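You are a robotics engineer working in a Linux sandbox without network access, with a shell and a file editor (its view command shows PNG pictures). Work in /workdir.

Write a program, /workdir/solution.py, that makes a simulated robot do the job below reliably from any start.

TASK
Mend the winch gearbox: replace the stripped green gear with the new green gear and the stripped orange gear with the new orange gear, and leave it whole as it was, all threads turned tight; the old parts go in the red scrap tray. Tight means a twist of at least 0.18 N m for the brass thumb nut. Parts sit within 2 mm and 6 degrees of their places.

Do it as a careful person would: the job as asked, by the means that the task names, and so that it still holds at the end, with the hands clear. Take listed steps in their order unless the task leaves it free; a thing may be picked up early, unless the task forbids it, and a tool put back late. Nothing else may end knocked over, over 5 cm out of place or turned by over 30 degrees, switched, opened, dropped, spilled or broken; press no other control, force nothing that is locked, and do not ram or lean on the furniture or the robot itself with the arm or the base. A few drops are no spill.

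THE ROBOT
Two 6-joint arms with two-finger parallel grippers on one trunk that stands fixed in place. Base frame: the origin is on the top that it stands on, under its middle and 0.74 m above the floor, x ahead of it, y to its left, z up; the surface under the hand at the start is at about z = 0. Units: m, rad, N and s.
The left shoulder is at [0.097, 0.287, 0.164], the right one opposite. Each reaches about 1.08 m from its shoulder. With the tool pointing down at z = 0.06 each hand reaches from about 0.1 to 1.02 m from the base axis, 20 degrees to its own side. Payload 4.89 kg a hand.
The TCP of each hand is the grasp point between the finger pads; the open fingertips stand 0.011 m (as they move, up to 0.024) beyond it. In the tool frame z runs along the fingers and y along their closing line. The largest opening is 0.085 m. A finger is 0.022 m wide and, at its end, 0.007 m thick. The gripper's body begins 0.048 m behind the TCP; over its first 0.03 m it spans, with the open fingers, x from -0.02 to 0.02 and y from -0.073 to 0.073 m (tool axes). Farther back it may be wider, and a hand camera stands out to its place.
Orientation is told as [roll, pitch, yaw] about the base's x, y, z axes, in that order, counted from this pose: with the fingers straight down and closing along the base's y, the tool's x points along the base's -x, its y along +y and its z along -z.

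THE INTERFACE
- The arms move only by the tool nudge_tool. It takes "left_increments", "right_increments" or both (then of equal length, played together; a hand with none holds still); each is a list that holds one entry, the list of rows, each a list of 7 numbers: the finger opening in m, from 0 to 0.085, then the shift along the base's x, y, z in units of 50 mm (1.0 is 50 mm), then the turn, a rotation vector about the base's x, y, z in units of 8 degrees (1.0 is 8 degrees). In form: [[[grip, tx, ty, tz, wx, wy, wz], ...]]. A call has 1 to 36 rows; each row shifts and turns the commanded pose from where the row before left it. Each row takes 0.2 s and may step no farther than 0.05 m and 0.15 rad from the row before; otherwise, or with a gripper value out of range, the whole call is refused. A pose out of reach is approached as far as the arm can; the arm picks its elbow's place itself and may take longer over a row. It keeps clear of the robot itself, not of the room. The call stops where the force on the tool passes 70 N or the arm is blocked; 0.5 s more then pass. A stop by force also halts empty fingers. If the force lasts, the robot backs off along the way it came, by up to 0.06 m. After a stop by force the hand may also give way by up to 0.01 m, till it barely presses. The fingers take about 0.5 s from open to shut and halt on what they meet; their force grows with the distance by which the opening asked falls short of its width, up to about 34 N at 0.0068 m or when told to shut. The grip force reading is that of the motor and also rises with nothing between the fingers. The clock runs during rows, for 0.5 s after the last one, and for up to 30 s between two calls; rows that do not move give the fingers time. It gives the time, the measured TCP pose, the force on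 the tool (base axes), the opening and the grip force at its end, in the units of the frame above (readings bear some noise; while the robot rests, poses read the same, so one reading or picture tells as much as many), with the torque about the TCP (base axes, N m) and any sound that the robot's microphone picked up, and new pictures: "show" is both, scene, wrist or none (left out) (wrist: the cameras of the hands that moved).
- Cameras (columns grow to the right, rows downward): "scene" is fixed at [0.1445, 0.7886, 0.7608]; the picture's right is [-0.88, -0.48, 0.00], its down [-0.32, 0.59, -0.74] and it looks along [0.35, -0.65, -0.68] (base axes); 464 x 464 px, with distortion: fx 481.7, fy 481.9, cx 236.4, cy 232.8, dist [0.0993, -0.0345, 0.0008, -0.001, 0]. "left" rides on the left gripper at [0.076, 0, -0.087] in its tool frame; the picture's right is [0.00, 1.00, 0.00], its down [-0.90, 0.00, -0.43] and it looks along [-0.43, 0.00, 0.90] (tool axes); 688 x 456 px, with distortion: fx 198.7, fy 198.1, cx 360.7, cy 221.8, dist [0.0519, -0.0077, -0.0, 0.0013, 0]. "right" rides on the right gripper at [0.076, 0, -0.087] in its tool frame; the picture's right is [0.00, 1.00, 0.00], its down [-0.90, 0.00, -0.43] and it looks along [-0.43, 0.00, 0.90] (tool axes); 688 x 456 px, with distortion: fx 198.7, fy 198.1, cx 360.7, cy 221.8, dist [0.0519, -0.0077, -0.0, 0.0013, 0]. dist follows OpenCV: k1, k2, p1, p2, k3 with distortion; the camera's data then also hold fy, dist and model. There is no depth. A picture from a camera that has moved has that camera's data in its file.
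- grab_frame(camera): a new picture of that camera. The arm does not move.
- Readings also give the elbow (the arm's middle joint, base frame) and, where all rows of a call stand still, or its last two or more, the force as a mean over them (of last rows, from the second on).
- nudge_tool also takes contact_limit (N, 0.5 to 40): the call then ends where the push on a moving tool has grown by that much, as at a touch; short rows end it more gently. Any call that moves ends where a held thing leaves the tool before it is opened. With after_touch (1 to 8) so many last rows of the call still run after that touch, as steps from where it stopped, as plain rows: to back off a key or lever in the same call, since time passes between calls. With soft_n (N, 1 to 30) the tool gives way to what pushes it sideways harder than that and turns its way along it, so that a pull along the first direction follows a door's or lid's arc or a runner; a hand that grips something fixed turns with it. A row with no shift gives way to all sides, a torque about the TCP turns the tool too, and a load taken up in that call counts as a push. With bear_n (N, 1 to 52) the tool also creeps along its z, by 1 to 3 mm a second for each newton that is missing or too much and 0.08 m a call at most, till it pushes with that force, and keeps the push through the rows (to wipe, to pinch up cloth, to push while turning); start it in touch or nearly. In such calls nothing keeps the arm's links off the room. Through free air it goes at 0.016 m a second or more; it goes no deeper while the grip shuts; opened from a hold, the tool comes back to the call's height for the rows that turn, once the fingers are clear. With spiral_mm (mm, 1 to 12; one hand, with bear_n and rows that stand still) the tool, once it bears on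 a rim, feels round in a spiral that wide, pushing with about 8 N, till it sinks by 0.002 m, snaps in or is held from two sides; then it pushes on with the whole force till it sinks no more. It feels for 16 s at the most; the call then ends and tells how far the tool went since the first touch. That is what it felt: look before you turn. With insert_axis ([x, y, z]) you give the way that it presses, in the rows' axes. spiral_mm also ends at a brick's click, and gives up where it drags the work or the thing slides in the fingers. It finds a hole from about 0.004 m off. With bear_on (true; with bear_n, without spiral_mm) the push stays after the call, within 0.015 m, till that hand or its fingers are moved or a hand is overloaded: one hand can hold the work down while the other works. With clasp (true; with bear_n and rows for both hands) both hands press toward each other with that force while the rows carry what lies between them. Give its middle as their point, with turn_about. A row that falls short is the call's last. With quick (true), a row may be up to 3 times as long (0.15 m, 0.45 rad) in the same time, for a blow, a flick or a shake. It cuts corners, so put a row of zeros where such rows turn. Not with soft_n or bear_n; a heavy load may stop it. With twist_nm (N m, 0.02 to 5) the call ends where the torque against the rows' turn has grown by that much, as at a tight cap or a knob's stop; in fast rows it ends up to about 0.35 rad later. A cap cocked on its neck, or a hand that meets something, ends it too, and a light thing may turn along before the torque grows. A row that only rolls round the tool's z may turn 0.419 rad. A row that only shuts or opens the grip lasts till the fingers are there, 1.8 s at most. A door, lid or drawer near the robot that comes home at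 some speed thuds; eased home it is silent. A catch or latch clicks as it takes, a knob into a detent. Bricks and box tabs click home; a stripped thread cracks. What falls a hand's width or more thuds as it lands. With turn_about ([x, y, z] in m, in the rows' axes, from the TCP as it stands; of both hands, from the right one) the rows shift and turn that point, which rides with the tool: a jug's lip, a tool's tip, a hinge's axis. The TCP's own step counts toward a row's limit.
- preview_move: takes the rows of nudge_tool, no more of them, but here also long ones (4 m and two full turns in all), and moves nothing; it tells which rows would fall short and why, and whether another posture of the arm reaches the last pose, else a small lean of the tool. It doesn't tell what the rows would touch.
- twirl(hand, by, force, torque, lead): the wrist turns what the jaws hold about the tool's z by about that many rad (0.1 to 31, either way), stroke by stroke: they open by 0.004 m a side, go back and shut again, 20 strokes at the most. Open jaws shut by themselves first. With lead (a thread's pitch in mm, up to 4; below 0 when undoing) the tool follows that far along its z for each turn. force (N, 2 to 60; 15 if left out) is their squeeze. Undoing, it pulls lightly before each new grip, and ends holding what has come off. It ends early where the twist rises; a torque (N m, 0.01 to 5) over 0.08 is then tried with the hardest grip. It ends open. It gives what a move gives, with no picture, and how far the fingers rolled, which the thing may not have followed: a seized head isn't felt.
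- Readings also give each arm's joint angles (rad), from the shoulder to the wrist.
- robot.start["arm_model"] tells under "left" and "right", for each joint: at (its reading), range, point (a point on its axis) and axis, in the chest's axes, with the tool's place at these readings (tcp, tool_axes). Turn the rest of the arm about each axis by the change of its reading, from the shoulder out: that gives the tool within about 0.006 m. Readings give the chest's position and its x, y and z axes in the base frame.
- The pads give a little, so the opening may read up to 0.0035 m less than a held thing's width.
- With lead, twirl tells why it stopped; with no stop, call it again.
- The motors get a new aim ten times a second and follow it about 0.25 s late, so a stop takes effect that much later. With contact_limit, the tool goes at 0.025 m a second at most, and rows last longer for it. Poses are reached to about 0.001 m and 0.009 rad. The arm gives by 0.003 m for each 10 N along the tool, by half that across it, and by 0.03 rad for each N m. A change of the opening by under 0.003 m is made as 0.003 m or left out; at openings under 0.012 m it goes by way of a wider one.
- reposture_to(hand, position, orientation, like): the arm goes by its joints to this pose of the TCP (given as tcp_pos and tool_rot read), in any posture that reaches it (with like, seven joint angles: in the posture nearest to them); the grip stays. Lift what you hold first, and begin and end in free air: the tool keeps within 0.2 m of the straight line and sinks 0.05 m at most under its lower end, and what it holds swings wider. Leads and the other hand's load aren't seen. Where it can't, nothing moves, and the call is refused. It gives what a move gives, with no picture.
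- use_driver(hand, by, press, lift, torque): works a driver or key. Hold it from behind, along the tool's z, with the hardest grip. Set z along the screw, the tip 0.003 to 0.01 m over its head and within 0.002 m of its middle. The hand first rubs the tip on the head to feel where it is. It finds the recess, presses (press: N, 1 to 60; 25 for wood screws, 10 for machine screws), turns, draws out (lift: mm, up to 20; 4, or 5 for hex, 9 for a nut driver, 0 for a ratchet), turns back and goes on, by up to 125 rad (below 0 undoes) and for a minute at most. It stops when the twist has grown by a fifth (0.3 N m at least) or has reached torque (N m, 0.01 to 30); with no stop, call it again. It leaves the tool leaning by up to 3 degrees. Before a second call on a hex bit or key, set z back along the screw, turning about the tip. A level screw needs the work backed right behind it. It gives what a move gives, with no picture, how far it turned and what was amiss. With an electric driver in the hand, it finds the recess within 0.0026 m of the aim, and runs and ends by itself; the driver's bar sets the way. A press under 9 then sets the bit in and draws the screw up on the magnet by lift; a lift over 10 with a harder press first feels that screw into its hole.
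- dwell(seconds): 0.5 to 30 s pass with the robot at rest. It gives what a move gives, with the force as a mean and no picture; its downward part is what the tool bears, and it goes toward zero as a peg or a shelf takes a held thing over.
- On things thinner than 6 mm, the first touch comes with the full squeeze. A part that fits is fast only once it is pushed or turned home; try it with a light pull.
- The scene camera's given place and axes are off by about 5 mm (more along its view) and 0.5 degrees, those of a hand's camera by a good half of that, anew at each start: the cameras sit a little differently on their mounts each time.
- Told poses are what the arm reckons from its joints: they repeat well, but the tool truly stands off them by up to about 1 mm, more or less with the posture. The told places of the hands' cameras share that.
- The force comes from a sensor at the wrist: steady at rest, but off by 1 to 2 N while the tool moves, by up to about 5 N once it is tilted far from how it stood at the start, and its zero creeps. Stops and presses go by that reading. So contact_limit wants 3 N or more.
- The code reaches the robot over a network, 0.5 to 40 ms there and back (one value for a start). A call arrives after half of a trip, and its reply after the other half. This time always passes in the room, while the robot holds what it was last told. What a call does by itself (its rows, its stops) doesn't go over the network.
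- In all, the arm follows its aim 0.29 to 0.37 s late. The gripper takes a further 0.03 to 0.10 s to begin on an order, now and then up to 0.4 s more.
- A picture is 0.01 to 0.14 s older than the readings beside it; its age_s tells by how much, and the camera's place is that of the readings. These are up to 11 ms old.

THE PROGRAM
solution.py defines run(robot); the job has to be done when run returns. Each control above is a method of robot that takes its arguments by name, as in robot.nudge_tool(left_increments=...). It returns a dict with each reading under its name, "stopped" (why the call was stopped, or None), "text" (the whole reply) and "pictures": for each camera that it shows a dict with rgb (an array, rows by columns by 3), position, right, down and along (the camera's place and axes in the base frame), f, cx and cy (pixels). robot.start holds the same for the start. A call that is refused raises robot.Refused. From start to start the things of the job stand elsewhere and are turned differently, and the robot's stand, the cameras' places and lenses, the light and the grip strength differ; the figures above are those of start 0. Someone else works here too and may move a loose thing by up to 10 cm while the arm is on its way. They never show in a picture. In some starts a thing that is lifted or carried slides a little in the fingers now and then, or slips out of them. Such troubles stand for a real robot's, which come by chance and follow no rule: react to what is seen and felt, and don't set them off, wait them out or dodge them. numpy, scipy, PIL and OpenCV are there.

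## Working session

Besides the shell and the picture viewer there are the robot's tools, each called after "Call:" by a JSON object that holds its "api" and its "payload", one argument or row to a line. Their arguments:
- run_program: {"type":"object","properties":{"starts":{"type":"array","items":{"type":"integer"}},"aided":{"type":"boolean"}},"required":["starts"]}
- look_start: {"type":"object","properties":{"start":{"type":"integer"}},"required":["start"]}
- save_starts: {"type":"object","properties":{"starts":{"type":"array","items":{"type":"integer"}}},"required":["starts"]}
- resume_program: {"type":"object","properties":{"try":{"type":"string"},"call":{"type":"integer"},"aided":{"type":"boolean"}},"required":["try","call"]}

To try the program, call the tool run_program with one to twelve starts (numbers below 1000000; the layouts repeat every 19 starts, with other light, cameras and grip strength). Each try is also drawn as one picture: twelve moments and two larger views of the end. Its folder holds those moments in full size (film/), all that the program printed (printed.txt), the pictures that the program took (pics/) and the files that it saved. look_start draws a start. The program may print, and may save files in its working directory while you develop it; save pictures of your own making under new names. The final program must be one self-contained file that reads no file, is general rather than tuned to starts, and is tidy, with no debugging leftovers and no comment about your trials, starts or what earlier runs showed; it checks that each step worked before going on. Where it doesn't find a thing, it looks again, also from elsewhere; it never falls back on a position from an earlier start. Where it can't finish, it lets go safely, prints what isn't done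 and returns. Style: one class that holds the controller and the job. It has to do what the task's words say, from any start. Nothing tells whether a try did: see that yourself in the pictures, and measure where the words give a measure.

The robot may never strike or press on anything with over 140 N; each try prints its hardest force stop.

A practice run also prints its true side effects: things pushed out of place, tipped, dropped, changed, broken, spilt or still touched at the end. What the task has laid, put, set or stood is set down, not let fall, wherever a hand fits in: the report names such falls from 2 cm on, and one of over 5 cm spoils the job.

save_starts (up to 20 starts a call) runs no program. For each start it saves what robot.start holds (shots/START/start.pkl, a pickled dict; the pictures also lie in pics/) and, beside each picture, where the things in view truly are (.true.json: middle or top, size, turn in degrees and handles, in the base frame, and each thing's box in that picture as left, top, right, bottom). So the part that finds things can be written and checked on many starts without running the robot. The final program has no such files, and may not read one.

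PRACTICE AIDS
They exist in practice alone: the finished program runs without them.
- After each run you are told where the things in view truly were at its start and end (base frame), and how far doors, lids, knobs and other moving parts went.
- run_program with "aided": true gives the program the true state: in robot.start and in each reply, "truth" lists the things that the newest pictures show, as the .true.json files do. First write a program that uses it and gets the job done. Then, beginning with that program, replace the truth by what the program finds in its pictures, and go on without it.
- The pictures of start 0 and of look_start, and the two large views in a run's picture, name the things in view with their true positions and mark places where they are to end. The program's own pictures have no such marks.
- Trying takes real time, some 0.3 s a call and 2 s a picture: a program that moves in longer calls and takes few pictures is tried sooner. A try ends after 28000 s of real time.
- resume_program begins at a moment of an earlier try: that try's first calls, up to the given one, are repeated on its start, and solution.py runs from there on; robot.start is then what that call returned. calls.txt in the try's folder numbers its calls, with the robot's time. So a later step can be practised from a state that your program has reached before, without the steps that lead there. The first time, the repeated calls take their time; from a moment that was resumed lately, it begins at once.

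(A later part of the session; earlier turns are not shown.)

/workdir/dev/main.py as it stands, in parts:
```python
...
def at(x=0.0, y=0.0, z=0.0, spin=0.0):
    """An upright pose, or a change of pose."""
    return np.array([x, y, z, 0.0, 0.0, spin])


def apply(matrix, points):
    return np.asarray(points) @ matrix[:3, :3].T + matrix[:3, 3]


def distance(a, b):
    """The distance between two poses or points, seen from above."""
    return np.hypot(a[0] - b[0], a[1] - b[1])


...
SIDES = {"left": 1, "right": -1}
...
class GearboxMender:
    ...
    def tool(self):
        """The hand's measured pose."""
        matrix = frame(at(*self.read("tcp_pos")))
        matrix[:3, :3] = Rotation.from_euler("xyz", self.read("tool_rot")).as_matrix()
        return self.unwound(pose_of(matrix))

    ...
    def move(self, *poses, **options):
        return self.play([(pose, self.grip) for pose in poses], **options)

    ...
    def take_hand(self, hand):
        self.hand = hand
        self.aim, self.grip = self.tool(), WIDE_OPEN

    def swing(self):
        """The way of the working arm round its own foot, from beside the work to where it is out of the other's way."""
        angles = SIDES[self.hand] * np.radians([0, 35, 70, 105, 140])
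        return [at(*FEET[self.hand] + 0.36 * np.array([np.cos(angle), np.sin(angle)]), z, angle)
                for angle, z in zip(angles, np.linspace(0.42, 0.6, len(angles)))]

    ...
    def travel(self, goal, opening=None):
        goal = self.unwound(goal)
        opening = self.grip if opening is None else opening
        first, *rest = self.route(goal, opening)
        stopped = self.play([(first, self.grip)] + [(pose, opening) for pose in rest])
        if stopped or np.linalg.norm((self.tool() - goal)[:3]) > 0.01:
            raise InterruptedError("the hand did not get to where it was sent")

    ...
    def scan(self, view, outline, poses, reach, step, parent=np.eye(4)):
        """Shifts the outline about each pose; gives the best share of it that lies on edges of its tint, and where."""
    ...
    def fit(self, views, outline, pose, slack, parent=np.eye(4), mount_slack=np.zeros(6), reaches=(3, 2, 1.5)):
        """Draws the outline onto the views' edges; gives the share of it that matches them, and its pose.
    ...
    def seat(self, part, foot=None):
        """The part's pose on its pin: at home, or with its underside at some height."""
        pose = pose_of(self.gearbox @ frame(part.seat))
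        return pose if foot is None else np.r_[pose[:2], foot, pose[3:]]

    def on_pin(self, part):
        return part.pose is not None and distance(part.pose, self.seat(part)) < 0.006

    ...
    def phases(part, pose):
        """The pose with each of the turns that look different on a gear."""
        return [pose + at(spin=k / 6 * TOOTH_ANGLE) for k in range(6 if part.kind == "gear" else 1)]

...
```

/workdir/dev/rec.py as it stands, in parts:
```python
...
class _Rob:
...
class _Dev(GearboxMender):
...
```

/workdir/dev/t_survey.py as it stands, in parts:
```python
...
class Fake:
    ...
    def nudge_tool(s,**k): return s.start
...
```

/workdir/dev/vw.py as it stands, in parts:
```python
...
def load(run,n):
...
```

```bash
cd /workdir; cat > dev/x_back.py <<'EOF'

def run(robot):
    r = _Rob(robot); m = _Dev(r)
    for hand in SIDES:
        m.take_hand(hand); m.move(np.r_[m.aim[:2], 0.42, m.aim[3:]])
    m.move(*m.swing()); m.take_hand('left')
    m.travel(at(0.30, 0.1, 0.25, -np.pi/2), 0.04); m.move(at(0.30, 0.1, 0.17, -np.pi/2))
    c = np.zeros(6); p0 = m.tool()
    def raw(*ds, g=0.04):
        nonlocal c
        rows = [[g, *(np.array(d[:3]) / 50), 0, 0, d[3] / 8] for d in ds]
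        for d in ds: c = c + at(*np.array(d[:3]) / 1000, np.radians(d[3]))
        m.reading = robot.nudge_tool(left_increments=[rows])
        e = m.tool() - p0 - c
        return '(%.1f %.1f %.1f|%.1f %.1f %.1f)' % (*e[:3] * 1e3, *np.degrees(e[3:]))
    print('pm10x', *[raw((s * 10, 0, 0, 0)) for _ in range(4) for s in (1, -1)])
    print('pm10y', *[raw((0, s * 10, 0, 0)) for _ in range(4) for s in (1, -1)])
    print('pm10z', *[raw((0, 0, s * 10, 0)) for _ in range(4) for s in (1, -1)])
    for ax in range(3):
        for s in (1, -1):
            d = [0, 0, 0, 0]; d[ax] = 0.3 * s
            print('small', ax, s, *[raw(d) for _ in range(8)])
    print('down2', *[raw((0, 0, -2, 0)) for _ in range(10)])
    print('still', *[raw((0, 0, 0, 0)) for _ in range(3)])
    print('yaw', *[raw(*[(0, 0, 0, s * 21)] * 4, g=0.04 + 0.005 * s) for _ in range(5) for s in (1, -1)])
    for d in ((30, 0), (-30, 0), (0, 30), (0, -30)):
        raw((d[0], d[1], 30, 0)); a = raw((-d[0], -d[1], 0, 0))
        print('from', d, a, *[raw((0, 0, -5, 0)) for _ in range(6)])
EOF
cat dev/main.py dev/rec.py dev/x_back.py > solution.py
```

```text
(no output)
```

Call:
{"api": "run_program", "payload": {
  "starts": [0],
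  "aided": true
}}

```text
start 0: the program ran to its end; ended at 133 s after 132 calls; force stops 0; side effects: none; picture: runs/015_start0/film.png
truly, at the start (base frame, m): bearing bar middle [0.33, 0.084, 0.076], turned -90.0 degrees; green gear middle [0.217, 0.138, 0.017], turned -49.0 degrees; orange gear middle [0.426, 0.102, 0.013], turned 177.0 degrees; blue gear middle [0.33, 0.035, 0.057], turned -90.0 degrees; brass thumb nut middle [0.33, 0.174, 0.078], turned -90.0 degrees; brass thumb nut middle [0.33, -0.005, 0.078], turned -90.0 degrees; stripped green gear middle [0.332, 0.108, 0.048], turned -90.0 degrees; stripped orange gear middle [0.332, 0.072, 0.053], turned -90.0 degrees; red scrap tray inside top [0.31, -0.2, 0.004], turned -90.0 degrees; gearbox leaflet middle [0.611, 0.098, 0.133], turned -94.0 degrees
truly, at the end (base frame, m): bearing bar middle [0.33, 0.084, 0.076], turned -90.0 degrees; green gear middle [0.217, 0.138, 0.017], turned -49.0 degrees; orange gear middle [0.426, 0.102, 0.013], turned 177.0 degrees; blue gear middle [0.33, 0.035, 0.057], turned -90.0 degrees; brass thumb nut middle [0.33, 0.174, 0.078], turned -90.0 degrees; brass thumb nut middle [0.33, -0.005, 0.078], turned -90.0 degrees; stripped green gear middle [0.332, 0.108, 0.048], turned -90.0 degrees; stripped orange gear middle [0.332, 0.072, 0.053], turned -90.0 degrees; gearbox leaflet middle [0.611, 0.098, 0.133], turned -94.0 degrees; red scrap tray middle [0.31, -0.2, 0.015], turned -90.0 degrees
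0.0) (-0.2 -0.3 0.0|-0.1 -0.0 -0.0) (-0.2 -0.6 0.0|-0.1 -0.0 -0.0) (-0.2 -0.9 0.0|-0.1 -0.0 -0.0) (0.2 0.1 -0.1|-0.1 -0.0 -0.0)
small 1 -1 (0.2 0.4 -0.1|-0.1 -0.0 -0.0) (-0.1 -0.2 0.5|-0.1 -0.0 -0.0) (-0.0 0.2 0.5|-0.1 -0.0 -0.0) (-0.0 0.5 0.5|-0.1 -0.0 -0.0) (0.3 -0.4 0.5|-0.1 -0.0 -0.0) (0.3 -0.1 0.5|-0.1 -0.0 -0.0) (0.3 0.2 0.5|-0.1 -0.0 -0.0) (0.1 -0.7 0.5|-0.1 -0.1 -0.0)
small 2 1 (0.2 -0.4 0.1|-0.1 -0.0 -0.0) (0.2 -0.4 -0.2|-0.1 -0.0 -0.0) (0.1 -0.4 0.6|-0.1 -0.0 -0.0) (0.2 -0.4 0.3|-0.1 -0.0 -0.0) (0.1 -0.4 0.0|-0.1 -0.0 -0.0) (0.2 -0.3 0.6|-0.1 -0.0 -0.0) (0.1 -0.3 0.3|-0.1 -0.0 -0.0) (0.1 -0.3 0.0|-0.1 -0.0 -0.0)
small 2 -1 (0.1 -0.3 0.3|-0.1 -0.0 -0.0) (0.1 -0.3 0.6|-0.1 -0.0 -0.0) (0.1 -0.3 0.9|-0.1 -0.0 -0.0) (-0.0 -0.4 0.1|-0.1 -0.0 -0.0) (-0.0 -0.4 0.4|-0.1 -0.0 -0.0) (-0.0 -0.4 0.7|-0.1 -0.0 -0.0) (-0.0 -0.6 -0.1|-0.1 -0.0 -0.0) (-0.0 -0.6 0.1|-0.1 -0.0 -0.0)
down2 (-0.0 -0.6 0.5|-0.1 -0.1 -0.0) (0.1 -0.6 -0.0|-0.1 -0.1 -0.0) (0.1 -0.6 0.1|-0.1 -0.0 -0.0) (-0.0 -0.3 0.0|-0.1 -0.0 -0.0) (-0.0 -0.4 0.0|-0.1 -0.0 -0.0) (-0.1 -0.6 0.2|-0.1 -0.0 -0.0) (0.2 -0.7 0.1|-0.1 -0.0 -0.0) (-0.0 -0.5 0.1|-0.1 -0.0 -0.0) (0.1 -0.3 0.0|-0.1 -0.0 -0.0) (-0.0 -0.4 0.0|-0.1 -0.0 -0.0)
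still (-0.0 -0.4 -0.1|-0.1 -0.0 -0.0) (-0.0 -0.4 -0.1|-0.1 -0.0 -0.0) (-0.0 -0.4 0.0|-0.1 -0.0 -0.0)
yaw (-0.0 -0.4 -0.1|-0.2 -0.3 -0.2) (-0.0 -0.4 -0.3|-0.1 -0.0 -0.5) (-0.0 -0.4 0.2|-0.1 -0.2 -0.2) (-0.0 -0.4 0.1|-0.1 -0.1 -0.1) (-0.0 -0.4 0.0|-0.1 -0.3 -0.1) (-0.0 -0.5 -0.2|-0.2 -0.1 -0.1) (-0.0 -0.5 -0.3|-0.1 -0.3 -0.2) (-0.1 -0.5 0.2|-0.2 -0.1 -0.4) (-0.0 -0.5 0.1|-0.2 -0.4 -0.1) (-0.0 -0.5 0.0|-0.3 -0.1 -0.5)
from (30, 0) (0.5 -0.1 0.6|-0.3 -0.2 -0.0) (0.2 -0.3 0.1|-0.3 -0.1 -0.0) (0.2 -0.4 0.2|-0.3 -0.1 -0.0) (0.6 -0.4 0.9|-0.3 -0.1 -0.0) (0.3 -0.4 0.5|-0.3 -0.1 -0.0) (0.3 -0.3 0.2|-0.3 -0.1 -0.0) (0.3 -0.4 0.2|-0.3 -0.1 -0.0)
from (-30, 0) (0.2 -0.1 0.5|0.0 -0.1 -0.0) (0.0 -0.0 -0.1|0.0 -0.2 -0.0) (-0.1 -0.0 0.8|0.0 -0.2 -0.0) (0.0 -0.3 0.9|0.0 -0.3 -0.0) (0.1 -0.2 0.3|0.0 -0.2 -0.0) (0.0 -0.3 0.0|0.0 -0.2 -0.0) (0.0 0.1 0.3|0.0 -0.2 -0.0)
from (0, 30) (0.1 -0.1 0.1|0.1 -0.2 -0.0) (0.3 0.1 0.5|0.0 -0.2 -0.0) (0.0 -0.1 0.2|0.0 -0.2 -0.0) (0.4 0.0 0.4|0.0 -0.3 -0.0) (0.1 0.0 0.4|0.0 -0.2 -0.0) (0.1 0.1 -0.1|0.0 -0.2 -0.0) (0.2 0.2 0.1|0.0 -0.2 -0.0)
from (0, -30) (-0.4 -0.1 0.4|-0.2 -0.2 -0.0) (-0.5 0.1 0.1|-0.1 -0.2 -0.0) (-0.3 -0.1 0.3|-0.1 -0.2 -0.0) (-0.3 -0.2 0.5|-0.1 -0.3 -0.0) (0.0 0.0 0.1|-0.1 -0.2 -0.0) (-0.1 -0.3 0.0|-0.1 -0.2 -0.0) (-0.1 -0.2 0.1|-0.1 -0.2 -0.0)
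```

```bash
cd /workdir; head -c 2200 runs/015_start0/printed.txt
```

```text
pm10x (-0.1 -0.5 0.2|-0.1 -0.0 -0.0) (-0.1 0.2 0.1|-0.1 -0.1 -0.0) (0.0 -0.4 0.2|-0.1 -0.0 -0.0) (0.5 0.4 0.0|-0.1 -0.1 -0.0) (0.3 -0.2 0.3|-0.1 -0.0 -0.0) (0.1 0.1 0.0|-0.1 -0.1 -0.0) (-0.3 -0.3 0.2|-0.1 -0.0 -0.0) (0.5 -0.3 -0.3|-0.1 -0.1 -0.0)
pm10y (-0.2 -0.0 -0.2|-0.2 -0.0 -0.0) (-0.1 -0.4 -0.1|0.0 0.0 0.0) (-0.1 -0.3 0.0|-0.2 -0.0 -0.0) (-0.2 -0.5 -0.1|0.0 0.0 0.0) (0.2 -0.1 -0.1|-0.2 -0.0 -0.0) (0.0 -0.4 -0.3|0.0 0.0 0.0) (0.5 -0.5 -0.2|-0.2 -0.0 -0.0) (0.0 -0.1 -0.3|0.0 0.0 0.0)
pm10z (-0.1 0.0 0.2|-0.1 -0.1 -0.0) (-0.1 -0.2 0.2|-0.1 -0.0 -0.0) (-0.1 -0.2 0.5|-0.1 -0.1 -0.0) (-0.1 -0.3 0.3|-0.1 -0.0 -0.0) (0.0 -0.1 0.5|-0.1 -0.1 -0.0) (0.0 -0.3 0.1|-0.1 -0.0 -0.0) (-0.2 -0.1 0.5|-0.1 -0.1 -0.0) (-0.1 -0.4 0.1|-0.1 -0.0 -0.0)
small 0 1 (-0.4 -0.4 0.2|-0.1 -0.0 -0.0) (0.0 0.3 0.1|-0.1 -0.0 -0.0) (-0.3 0.3 0.0|-0.1 -0.0 -0.0) (-0.6 0.3 0.0|-0.1 -0.0 -0.0) (0.6 0.0 0.0|-0.1 -0.0 -0.0) (0.0 0.0 0.0|-0.1 -0.0 -0.0) (-0.3 0.0 0.0|-0.1 -0.0 -0.0) (-0.6 0.0 0.0|-0.1 -0.0 -0.0)
small 0 -1 (-0.3 0.0 0.0|-0.1 -0.0 -0.0) (0.0 0.0 0.0|-0.1 -0.0 -0.0) (0.3 0.0 0.0|-0.1 -0.0 -0.0) (0.6 0.0 0.0|-0.1 -0.0 -0.0) (0.1 -0.6 -0.1|-0.1 -0.0 -0.0) (0.4 -0.6 -0.1|-0.1 -0.0 -0.0) (0.7 -0.6 -0.1|-0.1 -0.0 -0.0) (0.4 0.5 -0.1|-0.1 -0.0 -0.0)
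small 1 1 (0.4 0.2 -0.1|-0.1 -0.0 -0.0) (0.4 -0.1 -0.1|-0.1 -0.0 -0.0) (0.4 -0.4 -0.1|-0.1 -0.0 -0.0) (-0.2 -0.0 0.0|-0.1 -0.0 -0.0) (-0.2 -0.3 0.0|-0.1 -0.0 -0.0) (-0.2 -0.6 0.0|-0.1 -0.0 -0.0) (-0.2 -0.9 0.0|-0.1 -0.0 -0.0) (0.2 0.1 -0.1|-0.1 -0.0 -0.0)
small 1 -1 (0.2 0.4 -0.1|-0.1 -0.0 -0.0) (-0.1 -0.2 0.5|-0.1 -0.0 -0.0) (-0.0 0.2 0.5|-0.1 -0.0 -0.0) (-0.0 0.5 0.5|-0.1 -0.0 -0.0) (0.3 -0.4 0.5|-0.1 -0.0 -0.0) (0.3 -0.1 0.5|-0.1 -0.0 -0.0) (0.3 0.2 0.5|-0.1 -0.0 -0.0) (0.1 -0.7 0.5|-0.1 -0.1 -0.0)
small 2 1 (0.2 -0.4 0.1|-0.1 -0.0 -0.0) (0.2 -0.4 -0.2|-0.1 -0.0 -0.0) (0.1 -0.4 0.6|-0.1 -0.0 -0.0) (0.2 -0.4 0.3|-0.1 -0.0 -0.0) (0.1 -0.4 0.0|-0.1 -0.0 -0.0) (0.2 -0.3 0.6|-0.1 -0.0 -0.0) (0.1 -0.3 0.3|-0.1 -0.0 -0.0) (0.1 -0.3 0.0|-0.1 -0.0 -0.0)
small 2 -1 (0.1 -0.3 0.3|-0.1 -0.0 -0.0) (0.1 -0.3 0.6|-0.1 -0.0 -0.0) (0.1 -0.3 0.9|-0.1 -0.0 -0.0) (-0.0 -0.4 0.1|-0.1 -0.0 -0.0) (-0.0 -0.4 0.4|-0.1 -0.0 -0.0) (-0.0 -0.4 0.7|-0.1 -0.0 -0.0) (-0.0 
```

```bash
cd /workdir; cat > dev/t_hand.py <<'EOF'
"""In-hand fits against truth. usage: t_hand.py RUN..."""
import sys,glob,re; sys.path.insert(0,'/workdir/dev')
from vw import *
NAMES={'nut':'brass thumb nut','bar':'bearing bar'}
def tname(p): return NAMES.get(p.kind) or ('' if p.sound else 'stripped ')+p.colour+' gear'
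def true_place(v,p,near):
    c=[t for t in v.truth if t['name']==tname(p)]
    if not c: return None
    def foot(t):
        m=t.get('centre') or t.get('top'); return np.array([m[0],m[1],np.mean(t['foot_top_z'])-p.height/2 if 0 else m[2]-p.height/2])
    t=min(c,key=lambda t:np.linalg.norm(foot(t)-near)); return foot(t),t
def views(runs,step):
    for f in sorted(sum([glob.glob('/workdir/runs/%s*/log.txt'%a) for a in runs],[])):
        run=f.split('/')[-2]; cur=None; last=None
        for l in open(f):
            m=re.match(r'> (\w+) +(the [a-z ]+?) *\(',l)
            m2=re.match(r' +VIEW (\d+)',l)
            if m2:
                last=int(m2[1])
                if cur: yield run+'/',last,cur; cur=None
            if m and m[1]==step:
                if step=='measure': yield run+'/',last,m[2]
                else: cur=m[2]
def load2(run,n):
    import pickle
    import vw
    g=glob.glob; vw.glob.glob=lambda s:['/workdir/runs/%sv%03d.pkl'%(run,n)]
    try: return load(run,n)
    finally: vw.glob.glob=g
if __name__=='__main__':
    for run,n,name in sorted(views(sys.argv[1:],'inspect'),key=lambda x:x[2]):
        m,v=load2(run,n); p=m.held
        r=true_place(v,p,v.hand[:3,3])
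        if r is None: print(run,n,name,'no truth'); continue
        loc=apply(np.linalg.inv(v.hand),r[0])*1e3
        _, pose = m.scan(v, p.outline[::2], m.phases(p, p.grasp), (0.006, 0.001, 0), 0.001, v.hand)
        q, pose = m.fit([v], p.outline, pose, at(0.003, 0.003, 0, 0.05), v.hand)
        q2, slid = m.fit([v], p.outline, pose, [0.003, 0.003, 0.003, 0, 0.1, 0.05], v.hand)
        print(run[4:],n,name[4:],'true %.1f %.1f %.1f tilt %s'%(*loc,r[1].get('tilt')),'| fixed %.1f %.1f %.1f q%.2f | free %.1f %.1f %.1f %.1f q%.2f'%(*pose[:3]*1e3,q,*slid[:3]*1e3,np.degrees(slid[4]),q2))
EOF
python3 dev/t_hand.py 014 | grep -v " bar "
```

```text
start1/ 17 blue gear true 0.6 1.1 -31.0 tilt 0 | fixed -0.1 -0.2 -32.5 q0.75 | free -0.6 -0.2 -31.8 0.1 q0.77
start1/ 30 blue gear true 1.8 0.5 -31.3 tilt 0 | fixed 0.8 -0.2 -32.5 q0.77 | free 0.6 -0.2 -32.3 0.5 q0.77
start10/ 17 blue gear true -0.9 -0.0 -31.2 tilt 0 | fixed -0.5 -0.1 -32.5 q0.70 | free -3.1 -0.1 -29.3 1.4 q0.72
start10/ 30 blue gear true -0.0 0.5 -35.6 tilt 0 | fixed -2.2 -0.2 -32.5 q0.62 | free -1.6 -0.1 -34.0 1.4 q0.80
start11/ 17 blue gear true -1.0 -0.1 -31.6 tilt 0 | fixed -0.6 0.0 -32.5 q0.72 | free -2.7 0.1 -29.9 1.5 q0.75
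start11/ 30 blue gear true -0.1 -0.9 -31.8 tilt 0 | fixed -0.2 0.1 -32.5 q0.80 | free -1.3 0.1 -31.3 1.5 q0.82
start12/ 17 blue gear true -1.0 -0.4 -31.5 tilt 1 | fixed -1.0 -0.1 -32.5 q0.75 | free -2.0 -0.1 -31.3 1.3 q0.71
start12/ 30 blue gear true -0.1 -0.1 -32.3 tilt 0 | fixed -0.5 -0.1 -32.5 q0.79 | free -0.9 -0.1 -32.1 1.0 q0.80
start3/ 17 blue gear true -1.1 -1.0 -31.9 tilt 0 | fixed -1.1 0.0 -32.5 q0.81 | free -2.4 0.1 -30.9 1.1 q0.80
start3/ 39 blue gear true 0.6 -1.2 -36.3 tilt 3 | fixed -2.6 -0.1 -32.5 q0.55 | free -0.8 -0.4 -35.8 1.3 q0.68
start4/ 18 blue gear true -0.7 0.4 -31.5 tilt 0 | fixed -0.8 -0.0 -32.5 q0.65 | free -2.1 -0.1 -30.8 0.5 q0.66
start4/ 31 blue gear true 1.9 0.3 -32.5 tilt 0 | fixed 0.9 -0.1 -32.5 q0.74 | free 0.3 -0.1 -31.8 0.5 q0.73
start5/ 17 blue gear true 0.8 0.1 -31.2 tilt 0 | fixed -0.1 0.0 -32.5 q0.80 | free -0.7 0.0 -31.8 0.5 q0.78
start5/ 30 blue gear true 0.5 0.2 -30.5 tilt 0 | fixed 0.5 0.0 -32.5 q0.77 | free -0.3 0.0 -31.5 0.2 q0.79
start6/ 17 blue gear true -0.0 0.4 -31.5 tilt 0 | fixed -0.6 -0.1 -32.5 q0.81 | free -1.5 -0.1 -31.4 0.7 q0.84
start6/ 39 blue gear true 0.3 0.2 -32.8 tilt 0 | fixed -1.0 -0.1 -32.5 q0.87 | free -0.7 -0.1 -33.0 0.5 q0.87
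start7/ 17 blue gear true -1.6 -0.8 -31.9 tilt 0 | fixed -0.9 -0.1 -32.5 q0.77 | free -1.4 -0.1 -31.8 0.7 q0.74
start7/ 32 blue gear true -1.1 -0.2 -31.6 tilt 0 | fixed -1.0 -0.2 -32.5 q0.80 | free -1.0 -0.2 -32.6 0.4 q0.82
start8/ 19 blue gear true -0.2 0.3 -32.1 tilt 0 | fixed -0.7 -0.2 -32.5 q0.76 | free -1.2 -0.1 -32.0 0.8 q0.77
start8/ 32 blue gear true -0.3 0.3 -33.1 tilt 0 | fixed -1.2 -0.2 -32.5 q0.78 | free -0.4 -0.2 -33.7 0.1 q0.79
start9/ 17 blue gear true -0.4 0.8 -30.7 tilt 0 | fixed -0.3 -0.1 -32.5 q0.77 | free -2.2 -0.1 -30.1 1.0 q0.73
start9/ 30 blue gear true -0.1 0.6 -32.7 tilt 0 | fixed -0.7 -0.2 -32.5 q0.81 | free -1.4 -0.1 -31.8 1.2 q0.80
start1/ 8 first nut true 0.1 0.6 -26.9 tilt 0 | fixed -1.1 -0.0 -26.5 q0.98 | free -0.7 -0.0 -27.1 0.3 q0.94
start1/ 36 first nut true 0.5 0.1 -26.7 tilt 1 | fixed -0.4 0.1 -26.5 q0.96 | free -0.3 0.0 -26.6 0.1 q0.98
start10/ 8 first nut true -0.5 0.5 -26.6 tilt 0 | fixed -0.7 -0.0 -26.5 q0.94 | free -0.7 -0.0 -26.6 0.5 q0.92
start11/ 8 first nut true -0.6 -0.1 -26.8 tilt 0 | fixed -1.2 0.1 -26.5 q0.96 | free -0.8 0.1 -26.9 -0.5 q0.98
start11/ 36 first nut true 0.4 -0.8 -26.0 tilt 1 | fixed 0.4 0.1 -26.5 q0.92 | free 0.2 0.1 -26.3 0.1 q0.94
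start12/ 8 first nut true -0.6 -0.2 -27.2 tilt 0 | fixed -1.0 0.1 -26.5 q0.85 | free 0.1 0.1 -27.9 -0.6 q0.88
start12/ 36 first nut true 0.7 -1.1 -26.9 tilt 1 | fixed 0.1 0.0 -26.5 q0.87 | free 1.3 0.1 -27.9 -0.6 q0.94
start2/ 9 first nut true -0.2 0.1 -27.2 tilt 0 | fixed -0.9 0.0 -26.5 q0.88 | free -0.8 0.0 -26.4 -1.1 q0.94
start3/ 8 first nut true -0.5 -1.1 -26.3 tilt 0 | fixed -0.3 0.2 -26.5 q0.87 | free 0.0 0.2 -26.6 -1.2 q0.87
start3/ 45 first nut true 0.5 -0.9 -26.7 tilt 1 | fixed 0.9 0.2 -26.5 q0.88 | free 1.1 0.2 -26.7 -0.6 q0.90
start4/ 9 first nut true 0.5 0.9 -27.0 tilt 0 | fixed -0.2 0.1 -26.5 q0.81 | free 0.5 0.2 -27.4 -0.6 q0.90
start4/ 37 first nut true 0.5 0.2 -27.0 tilt 0 | fixed -0.5 0.1 -26.5 q0.83 | free 0.2 0.1 -27.4 -0.4 q0.94
start5/ 8 first nut true 1.0 0.8 -26.4 tilt 0 | fixed 0.2 0.1 -26.5 q0.85 | free 0.8 0.1 -26.8 -1.5 q0.83
start5/ 36 first nut true 1.5 -0.4 -25.8 tilt 1 | fixed 0.4 0.1 -26.5 q0.92 | free -0.1 0.1 -25.9 0.0 q0.92
start6/ 8 first nut true 2.5 -0.1 -26.8 tilt 1 | fixed 1.5 -0.1 -26.5 q0.87 | free 1.3 -0.1 -26.2 -0.5 q0.87
start7/ 8 first nut true -0.3 -0.5 -26.4 tilt 1 | fixed -0.1 -0.2 -26.5 q0.94 | free 0.0 -0.2 -26.4 -0.9 q0.96
start7/ 38 first nut true -0.2 -0.6 -26.9 tilt 1 | fixed -0.1 -0.0 -26.5 q0.94 | free -0.6 -0.0 -25.9 0.8 q0.92
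start8/ 10 first nut true -1.0 -0.6 -26.7 tilt 1 | fixed -1.7 -0.1 -26.5 q0.88 | free -1.0 -0.1 -27.2 -0.8 q0.88
start9/ 8 first nut true 0.0 1.2 -27.3 tilt 0 | fixed -0.9 -0.0 -26.5 q0.87 | free -0.6 -0.0 -26.9 -0.0 q0.90
start9/ 37 first nut true 0.3 0.1 -27.1 tilt 1 | fixed -0.7 -0.0 -26.5 q0.94 | free -0.1 0.0 -27.2 -0.6 q0.96
start1/ 24 new green gear true 0.7 0.7 -42.7 tilt 0 | fixed 0.1 -0.1 -42.5 q0.69 | free 0.8 -0.2 -43.8 0.2 q0.70
start10/ 24 new green gear true 0.5 -0.1 -42.3 tilt 0 | fixed -0.5 -0.1 -42.5 q0.71 | free -0.8 -0.1 -42.1 0.2 q0.68
start11/ 24 new green gear true -0.2 -0.3 -42.6 tilt 0 | fixed -0.4 -0.1 -42.5 q0.66 | free -0.6 0.0 -41.6 -1.1 q0.63
start12/ 24 new green gear true 0.8 -0.1 -41.9 tilt 0 | fixed 0.1 -0.2 -42.5 q0.67 | free -0.3 -0.2 -41.2 -1.1 q0.68
start3/ 24 new green gear true 1.4 -1.2 -42.0 tilt 0 | fixed 1.2 -0.0 -42.5 q0.65 | free 1.1 -0.0 -42.4 0.2 q0.62
start4/ 25 new green gear true 0.5 0.8 -42.5 tilt 1 | fixed -0.1 -0.0 -42.5 q0.65 | free -0.6 -0.1 -42.1 1.1 q0.67
start5/ 24 new green gear true 1.6 0.2 -40.7 tilt 0 | fixed 0.9 -0.0 -42.5 q0.67 | free 0.5 0.0 -41.0 -1.7 q0.67
start6/ 30 new green gear true -0.6 0.6 -42.6 tilt 0 | fixed -0.3 -0.1 -42.5 q0.59 | free -0.3 -0.1 -41.4 -1.9 q0.64
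start6/ 33 new green gear true -0.6 -0.1 -43.3 tilt 0 | fixed -1.6 -0.2 -42.5 q0.68 | free -1.0 -0.2 -43.6 0.2 q0.69
start7/ 24 new green gear true -0.6 -1.2 -42.2 tilt 0 | fixed -1.2 -0.3 -42.5 q0.70 | free -1.1 -0.3 -42.1 -0.9 q0.71
start8/ 26 new green gear true 0.9 0.4 -42.8 tilt 0 | fixed 0.6 -0.3 -42.5 q0.67 | free 0.8 -0.3 -42.9 0.1 q0.69
start9/ 24 new green gear true 1.3 0.4 -42.4 tilt 0 | fixed 1.0 -0.3 -42.5 q0.66 | free 1.1 -0.3 -42.1 -1.1 q0.66
start1/ 27 new orange gear true 0.8 0.8 -42.0 tilt 0 | fixed -0.4 -0.1 -41.5 q0.71 | free -0.4 -0.1 -42.0 0.9 q0.73
start10/ 27 new orange gear true -0.6 0.7 -41.0 tilt 0 | fixed -1.0 -0.2 -41.5 q0.79 | free -1.5 -0.2 -40.8 0.5 q0.80
start11/ 27 new orange gear true -0.1 -0.2 -42.1 tilt 0 | fixed -1.2 0.0 -41.5 q0.77 | free -1.6 -0.0 -41.1 0.8 q0.76
start12/ 27 new orange gear true 0.6 -0.7 -41.8 tilt 0 | fixed -0.5 -0.1 -41.5 q0.72 | free -0.8 -0.1 -41.1 -0.0 q0.70
start3/ 33 new orange gear true -1.1 0.2 -40.9 tilt 0 | fixed -0.9 -0.1 -41.5 q0.70 | free -1.3 -0.1 -41.5 1.2 q0.73
start3/ 36 new orange gear true 0.0 -0.6 -41.9 tilt 0 | fixed -0.4 0.1 -41.5 q0.72 | free -0.6 0.1 -41.3 0.2 q0.72
start4/ 28 new orange gear true 0.1 0.3 -42.0 tilt 0 | fixed -0.6 -0.2 -41.5 q0.71 | free -1.2 -0.2 -40.7 0.2 q0.72
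start5/ 27 new orange gear true -0.0 0.6 -41.2 tilt 0 | fixed -0.5 -0.0 -41.5 q0.69 | free -0.9 -0.1 -41.2 1.0 q0.72
start6/ 36 new orange gear true 0.4 -0.6 -41.3 tilt 0 | fixed -0.7 -0.2 -41.5 q0.79 | free -0.9 -0.2 -41.4 0.6 q0.81
start7/ 27 new orange gear true 0.4 -0.8 -41.5 tilt 0 | fixed -0.3 -0.2 -41.5 q0.75 | free -0.4 -0.2 -41.1 -0.4 q0.72
start8/ 29 new orange gear true -0.1 -0.5 -41.1 tilt 0 | fixed -0.4 -0.1 -41.5 q0.78 | free -0.3 -0.1 -41.6 -0.0 q0.78
start9/ 27 new orange gear true 1.3 0.2 -41.1 tilt 0 | fixed 0.5 -0.3 -41.5 q0.75 | free -0.0 -0.3 -40.5 -0.3 q0.75
start1/ 11 second nut true 0.5 0.7 -26.3 tilt 0 | fixed -0.6 0.0 -26.5 q0.87 | free 0.0 0.0 -27.2 -0.3 q0.83
start1/ 40 second nut true 0.2 -0.4 -26.5 tilt 1 | fixed -0.8 -0.1 -26.5 q0.87 | free -0.2 -0.1 -27.3 -0.0 q0.92
start10/ 11 second nut true 0.2 0.2 -26.6 tilt 1 | fixed -0.6 0.0 -26.5 q0.83 | free -0.6 -0.0 -26.7 1.1 q0.85
start11/ 11 second nut true 0.2 -0.5 -26.8 tilt 0 | fixed -0.9 0.2 -26.5 q0.92 | free -0.7 0.2 -27.2 1.7 q0.88
start11/ 40 second nut true 0.2 -0.7 -27.4 tilt 1 | fixed 0.0 0.2 -26.5 q0.88 | free 1.1 0.2 -27.8 -0.6 q0.90
start12/ 11 second nut true -1.5 -0.7 -26.9 tilt 0 | fixed -1.8 0.2 -26.5 q0.83 | free -1.6 0.1 -27.3 2.2 q0.83
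start12/ 40 second nut true 0.3 -0.2 -26.0 tilt 2 | fixed 0.5 0.1 -26.5 q0.85 | free 1.4 0.1 -27.6 -0.3 q0.81
start2/ 12 second nut true -0.9 -0.0 -26.8 tilt 0 | fixed -1.2 0.1 -26.5 q0.88 | free -1.1 0.1 -26.7 0.1 q0.88
start3/ 11 second nut true 0.8 -1.1 -27.0 tilt 0 | fixed 0.3 0.2 -26.5 q0.90 | free 0.2 0.2 -26.5 0.6 q0.90
start3/ 49 second nut true 0.7 -1.0 -24.1 tilt 0 | fixed 2.6 0.2 -26.5 q0.77 | free 0.9 0.3 -24.6 0.3 q0.87
start4/ 12 second nut true 0.3 0.9 -27.7 tilt 0 | fixed -1.2 0.1 -26.5 q0.90 | free -0.2 0.1 -28.0 0.9 q0.90
start4/ 41 second nut true 0.6 0.2 -24.9 tilt 1 | fixed 0.2 0.1 -26.5 q0.88 | free 0.1 0.1 -26.3 -0.2 q0.87
start5/ 11 second nut true 0.6 0.7 -27.0 tilt 0 | fixed -1.2 0.2 -26.5 q0.88 | free -1.7 0.2 -26.2 1.7 q0.88
start5/ 40 second nut true 0.3 0.2 -27.1 tilt 1 | fixed -1.3 0.1 -26.5 q0.90 | free -1.1 0.1 -26.8 0.2 q0.87
start6/ 11 second nut true 0.8 0.4 -26.4 tilt 1 | fixed -0.1 -0.0 -26.5 q0.96 | free -0.8 -0.0 -25.8 0.7 q0.94
start7/ 11 second nut true -0.7 -0.1 -27.6 tilt 0 | fixed -1.4 -0.1 -26.5 q0.90 | free -1.4 -0.1 -26.6 0.2 q0.88
start7/ 42 second nut true -0.2 -0.2 -27.0 tilt 1 | fixed -0.1 0.0 -26.5 q0.87 | free 0.4 -0.0 -27.1 -0.1 q0.90
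start8/ 13 second nut true -0.4 0.5 -26.7 tilt 0 | fixed -1.2 0.0 -26.5 q0.90 | free -0.7 -0.0 -27.2 0.8 q0.92
start9/ 11 second nut true 0.8 0.9 -27.1 tilt 0 | fixed -0.4 -0.0 -26.5 q0.88 | free -0.2 -0.0 -27.0 0.9 q0.88
start9/ 41 second nut true 1.3 0.4 -26.3 tilt 1 | fixed 0.7 -0.2 -26.5 q0.88 | free 0.8 -0.2 -26.5 -0.5 q0.87
```

```bash
cd /workdir; cat > dev/t_bias.py <<'EOF'
import sys,collections; sys.path.insert(0,'/workdir/dev')
from t_hand import *
from multiprocessing import Pool
RUNS=sys.argv[1:]
def key(p): return ('' if p.sound else 'old ')+p.colour
def shifted(p,dz):
    o=p.outline.copy()
    if p.kind=='gear': o[:240,2]-=dz
    else: o[:,2]-=dz
    return o
def job(a):
    step,(run,n,name)=a
    m,v=load2(run,n); p=[q for q in m.parts if q.name==name][0]; out=[]
    for dz in ((0,0.001,0.002) if p.kind=='gear' else (0,0.0006)):
        o=shifted(p,dz)
        if step=='inspect':
            r=true_place(v,p,v.hand[:3,3])
            if r is None: continue
            loc=apply(np.linalg.inv(v.hand),r[0])
            _, pose = m.scan(v, o[::2], m.phases(p, p.grasp), (0.006, 0.001, 0), 0.001, v.hand)
            if abs(loc[2]-pose[2])<0.002:
                q, pose = m.fit([v], o, pose, at(0.003, 0.003, 0, 0.05), v.hand); out.append(((key(p),'hand fixed',dz),q,pose[0]-loc[0],pose[2]-loc[2]))
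            q, s = m.fit([v], o, pose, at(0.003, 0.003, 0.003, 0.05), v.hand); out.append(((key(p),'hand xyz',dz),q,s[0]-loc[0],s[2]-loc[2]))
            q, s = m.fit([v], o, pose, [0.003, 0.003, 0.003,0,0.1, 0.05], v.hand); out.append(((key(p),'hand xyzt',dz),q,s[0]-loc[0],s[2]-loc[2]))
        elif step=='measure':
            r=true_place(v,p,p.pose[:3])
            if r is None or distance(r[0],p.pose)>0.012: continue
            _, pose = m.scan(v, o[::2], m.phases(p, p.pose*[1,1,0,1,1,1]), (0.012, 0.012, 0), 0.001)
            q, pose = m.fit([v], o, pose, at(0.003, 0.003, 0, 0.05)); out.append(((key(p),'table',dz),q,(pose[:3]-r[0])@v.hand[:3,0],0))
        else:
            r=true_place(v,p,m.seat(p)[:3])
            if r is None or abs(r[0][2]-p.seat[2])>0.0015: continue
            span=(p.pin_top-p.seat[2])/2
            _, pose = m.scan(v, o[::2], m.phases(p, m.seat(p, p.seat[2] + span)), (0, 0, span + 0.001), 0.001)
            q, pose = m.fit([v], o, pose, at(0, 0, 0.003, 0.05*(p.kind=='gear'))); out.append(((key(p),'pin',dz),q,0,pose[2]-p.seat[2]))
    return out
if __name__=='__main__':
    jobs=[(s,x) for s in ('inspect','measure','measure_on_pin') for x in views(RUNS,s)]
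    D=collections.defaultdict(list)
    with Pool() as P_:
        for o in P_.map(job,jobs):
            for k,*x in o: D[k].append(x)
    for k in sorted(D):
        x=np.array(D[k]); print(k,len(x),'q %.2f min %.2f  x %.2f+-%.2f  z %.2f+-%.2f'%(x[:,0].mean(),x[:,0].min(),x[:,1].mean()*1e3,x[:,1].std()*1e3,x[:,2].mean()*1e3,x[:,2].std()*1e3))
EOF
nproc; time OMP_NUM_THREADS=1 python3 dev/t_bias.py 014
```

```text
2
('blue', 'hand fixed', 0) 20 q 0.77 min 0.65  x -0.32+-0.54  z -0.76+-0.68
('blue', 'hand fixed', 0.001) 20 q 0.73 min 0.63  x 0.31+-0.52  z -0.76+-0.68
('blue', 'hand fixed', 0.002) 20 q 0.67 min 0.53  x 0.96+-0.51  z -0.76+-0.68
('blue', 'hand xyz', 0) 22 q 0.77 min 0.63  x -0.35+-0.52  z -0.68+-0.59
('blue', 'hand xyz', 0.001) 22 q 0.74 min 0.63  x -0.35+-0.52  z 0.24+-0.60
('blue', 'hand xyz', 0.002) 22 q 0.74 min 0.64  x -0.33+-0.50  z 1.21+-0.52
('blue', 'hand xyzt', 0) 22 q 0.77 min 0.66  x -1.15+-0.56  z 0.25+-0.84
('blue', 'hand xyzt', 0.001) 22 q 0.74 min 0.66  x -0.95+-0.51  z 0.99+-0.77
('blue', 'hand xyzt', 0.002) 22 q 0.74 min 0.64  x -0.89+-0.56  z 1.93+-0.85
('blue', 'pin', 0) 22 q 0.76 min 0.69  x 0.00+-0.00  z -1.41+-0.62
('blue', 'pin', 0.001) 22 q 0.75 min 0.68  x 0.00+-0.00  z -0.40+-0.63
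('blue', 'pin', 0.002) 22 q 0.75 min 0.67  x 0.00+-0.00  z 0.60+-0.63
('blue', 'table', 0) 23 q 0.87 min 0.79  x -0.36+-0.48  z 0.00+-0.00
('blue', 'table', 0.001) 23 q 0.85 min 0.77  x 0.10+-0.47  z 0.00+-0.00
('blue', 'table', 0.002) 23 q 0.82 min 0.72  x 0.59+-0.46  z 0.00+-0.00
('brass', 'hand fixed', 0) 39 q 0.89 min 0.81  x -0.65+-0.52  z 0.24+-0.51
('brass', 'hand fixed', 0.0006) 39 q 0.89 min 0.81  x -0.20+-0.51  z 0.24+-0.51
('brass', 'hand xyz', 0) 40 q 0.90 min 0.83  x -0.34+-0.62  z -0.16+-0.56
('brass', 'hand xyz', 0.0006) 40 q 0.90 min 0.79  x -0.30+-0.64  z 0.39+-0.57
('brass', 'hand xyzt', 0) 40 q 0.90 min 0.81  x -0.37+-0.70  z -0.14+-0.57
('brass', 'hand xyzt', 0.0006) 40 q 0.90 min 0.81  x -0.29+-0.72  z 0.39+-0.61
('brass', 'pin', 0) 56 q 0.76 min 0.62  x 0.00+-0.00  z -0.62+-0.35
('brass', 'pin', 0.0006) 56 q 0.77 min 0.60  x 0.00+-0.00  z -0.02+-0.36
('brass', 'table', 0) 40 q 0.87 min 0.75  x -0.42+-0.42  z 0.00+-0.00
('brass', 'table', 0.0006) 40 q 0.86 min 0.71  x -0.09+-0.42  z 0.00+-0.00
('green', 'hand fixed', 0) 12 q 0.67 min 0.59  x -0.49+-0.34  z -0.17+-0.61
('green', 'hand fixed', 0.001) 12 q 0.64 min 0.58  x 0.06+-0.33  z -0.17+-0.61
('green', 'hand fixed', 0.002) 12 q 0.60 min 0.54  x 0.61+-0.33  z -0.17+-0.61
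('green', 'hand xyz', 0) 12 q 0.67 min 0.63  x -0.58+-0.45  z -0.01+-0.54
('green', 'hand xyz', 0.001) 12 q 0.65 min 0.59  x -0.55+-0.46  z 0.95+-0.54
('green', 'hand xyz', 0.002) 12 q 0.65 min 0.60  x -0.62+-0.48  z 2.07+-0.59
('green', 'hand xyzt', 0) 12 q 0.67 min 0.62  x -0.51+-0.50  z 0.14+-0.62
('green', 'hand xyzt', 0.001) 12 q 0.68 min 0.60  x -0.32+-0.48  z 1.52+-0.76
('green', 'hand xyzt', 0.002) 12 q 0.66 min 0.63  x -0.11+-0.46  z 2.49+-0.61
('green', 'pin', 0) 11 q 0.73 min 0.56  x 0.00+-0.00  z -1.80+-0.42
('green', 'pin', 0.001) 11 q 0.73 min 0.54  x 0.00+-0.00  z -0.79+-0.41
('green', 'pin', 0.002) 11 q 0.74 min 0.56  x 0.00+-0.00  z 0.19+-0.41
('green', 'table', 0) 13 q 0.82 min 0.73  x -0.17+-0.34  z 0.00+-0.00
('green', 'table', 0.001) 13 q 0.81 min 0.72  x 0.25+-0.33  z 0.00+-0.00
('green', 'table', 0.002) 13 q 0.79 min 0.70  x 0.67+-0.31  z 0.00+-0.00
('old green', 'pin', 0) 11 q 0.52 min 0.42  x 0.00+-0.00  z -1.76+-0.32
('old green', 'pin', 0.001) 11 q 0.53 min 0.45  x 0.00+-0.00  z -0.77+-0.31
('old green', 'pin', 0.002) 11 q 0.53 min 0.44  x 0.00+-0.00  z 0.21+-0.33
('old orange', 'pin', 0) 11 q 0.50 min 0.40  x 0.00+-0.00  z -1.30+-0.41
('old orange', 'pin', 0.001) 11 q 0.50 min 0.40  x 0.00+-0.00  z -0.34+-0.40
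('old orange', 'pin', 0.002) 11 q 0.50 min 0.40  x 0.00+-0.00  z 0.62+-0.41
('orange', 'hand fixed', 0) 12 q 0.74 min 0.69  x -0.68+-0.40  z -0.01+-0.43
('orange', 'hand fixed', 0.001) 12 q 0.70 min 0.64  x -0.13+-0.39  z -0.01+-0.43
('orange', 'hand fixed', 0.002) 12 q 0.67 min 0.63  x 0.43+-0.41  z -0.01+-0.43
('orange', 'hand xyz', 0) 12 q 0.74 min 0.69  x -0.83+-0.47  z 0.24+-0.58
('orange', 'hand xyz', 0.001) 12 q 0.72 min 0.65  x -0.76+-0.55  z 1.09+-0.77
('orange', 'hand xyz', 0.002) 12 q 0.72 min 0.67  x -0.73+-0.56  z 2.04+-0.75
('orange', 'hand xyzt', 0) 12 q 0.74 min 0.70  x -0.96+-0.42  z 0.30+-0.56
('orange', 'hand xyzt', 0.001) 12 q 0.73 min 0.67  x -0.83+-0.44  z 1.12+-0.62
('orange', 'hand xyzt', 0.002) 12 q 0.73 min 0.66  x -0.89+-0.49  z 2.23+-0.69
('orange', 'pin', 0) 11 q 0.72 min 0.60  x 0.00+-0.00  z -2.03+-0.59
('orange', 'pin', 0.001) 11 q 0.72 min 0.62  x 0.00+-0.00  z -1.02+-0.57
('orange', 'pin', 0.002) 11 q 0.73 min 0.61  x 0.00+-0.00  z -0.03+-0.58
('orange', 'table', 0) 13 q 0.82 min 0.74  x -0.11+-0.37  z 0.00+-0.00
('orange', 'table', 0.001) 13 q 0.82 min 0.71  x 0.30+-0.38  z 0.00+-0.00
('orange', 'table', 0.002) 13 q 0.80 min 0.67  x 0.72+-0.39  z 0.00+-0.00
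('steel', 'hand fixed', 0) 21 q 0.81 min 0.65  x 0.76+-0.40  z -0.22+-0.53
('steel', 'hand fixed', 0.0006) 21 q 0.82 min 0.56  x 0.82+-0.39  z -0.22+-0.53
('steel', 'hand xyz', 0) 22 q 0.83 min 0.72  x 0.74+-0.42  z -0.31+-0.47
('steel', 'hand xyz', 0.0006) 22 q 0.83 min 0.71  x 0.75+-0.41  z 0.27+-0.46
('steel', 'hand xyzt', 0) 22 q 0.87 min 0.76  x 0.77+-0.41  z -0.26+-0.47
('steel', 'hand xyzt', 0.0006) 22 q 0.87 min 0.76  x 0.77+-0.41  z 0.33+-0.47
('steel', 'pin', 0) 24 q 0.68 min 0.27  x 0.00+-0.00  z -0.17+-0.66
('steel', 'pin', 0.0006) 24 q 0.68 min 0.28  x 0.00+-0.00  z 0.43+-0.67
('steel', 'table', 0) 23 q 0.87 min 0.80  x 0.73+-0.44  z 0.00+-0.00
('steel', 'table', 0.0006) 23 q 0.88 min 0.78  x 0.73+-0.42  z 0.00+-0.00
real	0m16.591s
user	0m27.669s
sys	0m4.554s
```

```bash
cd /workdir; cat > dev/t_pres.py <<'EOF'
import sys,collections; sys.path.insert(0,'/workdir/dev')
from t_hand import *
from multiprocessing import Pool
def key(p): return ('' if p.sound else 'old ')+p.colour
def job(a):
    run,n,name=a
    m,v=load2(run,n); out=[]
    for p in m.parts:
        if distance(m.seat(p),v.hand[:3,3])>0.1: continue
        twin=[q for q in m.parts if q.colour==p.colour and distance(m.seat(q),m.seat(p))<0.001]
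        there=any(distance(m.seat(p),t.get('centre') or t.get('top'))<0.006 for t in v.truth for q in twin if t['name']==tname(q))
        if (p.name==name)!=there or (not there and any(m.on_pin(q) for q in twin)): continue
        span=(p.pin_top-p.seat[2])/2
        sc, pose = m.scan(v, p.outline[::2], m.phases(p, m.seat(p, p.seat[2] + span)), (0, 0, span + 0.001), 0.001)
        q, pose = m.fit([v], p.outline, pose, at(0, 0, 0.003, 0.05*(p.kind=='gear')))
        q2, free = m.fit([v], p.outline, pose, at(0.001, 0.001, 0.003, 0.05))
        out.append(((key(p),there),sc,q,q2,(free[2]-p.seat[2])*1e3,distance(free,m.seat(p))*1e3))
    return out
if __name__=='__main__':
    D=collections.defaultdict(list)
    with Pool() as P_:
        for o in P_.map(job,list(views(sys.argv[1:],'measure_on_pin'))):
            for k,*x in o: D[k].append(x)
    for k in sorted(D):
        x=np.array(D[k]); print(k,len(x),*['%s %.2f..%.2f (%.2f+-%.2f)'%(n,c.min(),c.max(),c.mean(),c.std()) for n,c in zip(('scan','q','qfree','z','xy'),x.T)])
EOF
OMP_NUM_THREADS=1 python3 dev/t_pres.py 014
```

```text
('blue', False) 44 scan 0.06..0.24 (0.13+-0.06) q 0.08..0.22 (0.15+-0.03) qfree 0.10..0.22 (0.16+-0.03) z -2.04..22.64 (8.78+-7.18) xy 0.09..6.83 (0.97+-1.12)
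('blue', True) 22 scan 0.60..0.88 (0.75+-0.07) q 0.69..0.82 (0.76+-0.04) qfree 0.78..0.89 (0.83+-0.03) z -0.14..2.46 (0.99+-0.66) xy 0.67..1.93 (1.24+-0.33)
('brass', False) 90 scan -0.04..0.42 (0.11+-0.11) q 0.00..0.33 (0.14+-0.07) qfree 0.00..0.38 (0.19+-0.08) z -41.28..14.26 (2.16+-7.30) xy 0.00..34.14 (1.77+-3.93)
('brass', True) 58 scan 0.65..0.93 (0.79+-0.06) q 0.62..0.90 (0.76+-0.06) qfree 0.65..0.92 (0.79+-0.06) z -2.46..5.79 (-0.13+-1.16) xy 0.02..1.31 (0.38+-0.26)
('green', True) 11 scan 0.51..0.73 (0.63+-0.07) q 0.56..0.82 (0.73+-0.07) qfree 0.77..0.88 (0.84+-0.03) z 0.68..2.29 (1.36+-0.53) xy 1.02..2.23 (1.57+-0.31)
('old green', True) 11 scan 0.30..0.51 (0.39+-0.05) q 0.42..0.63 (0.52+-0.05) qfree 0.51..0.60 (0.56+-0.03) z -0.04..2.23 (1.12+-0.72) xy 0.76..1.94 (1.50+-0.36)
('old orange', False) 22 scan 0.08..0.17 (0.12+-0.02) q 0.09..0.17 (0.12+-0.02) qfree 0.10..0.18 (0.14+-0.02) z -1.74..10.23 (5.62+-2.59) xy 0.12..4.31 (1.19+-1.09)
('old orange', True) 11 scan 0.42..0.53 (0.47+-0.03) q 0.40..0.55 (0.50+-0.05) qfree 0.50..0.59 (0.54+-0.03) z 0.22..2.48 (1.08+-0.61) xy 0.84..1.82 (1.25+-0.26)
('orange', False) 22 scan 0.08..0.17 (0.12+-0.02) q 0.09..0.17 (0.12+-0.02) qfree 0.10..0.18 (0.14+-0.02) z -1.74..10.23 (5.62+-2.59) xy 0.12..4.31 (1.19+-1.09)
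('orange', True) 11 scan 0.62..0.82 (0.71+-0.05) q 0.60..0.79 (0.72+-0.06) qfree 0.83..0.89 (0.86+-0.02) z 0.40..3.41 (1.49+-0.91) xy 1.09..2.59 (1.76+-0.50)
('steel', False) 66 scan -0.18..0.19 (0.00+-0.11) q 0.04..0.17 (0.10+-0.03) qfree 0.08..0.22 (0.15+-0.03) z 4.25..22.56 (12.99+-5.45) xy 0.11..2.51 (0.90+-0.50)
('steel', True) 24 scan 0.74..0.97 (0.91+-0.06) q 0.27..0.82 (0.68+-0.12) qfree 0.74..0.89 (0.84+-0.04) z -0.84..0.62 (-0.21+-0.42) xy 0.21..1.31 (0.61+-0.27)
```

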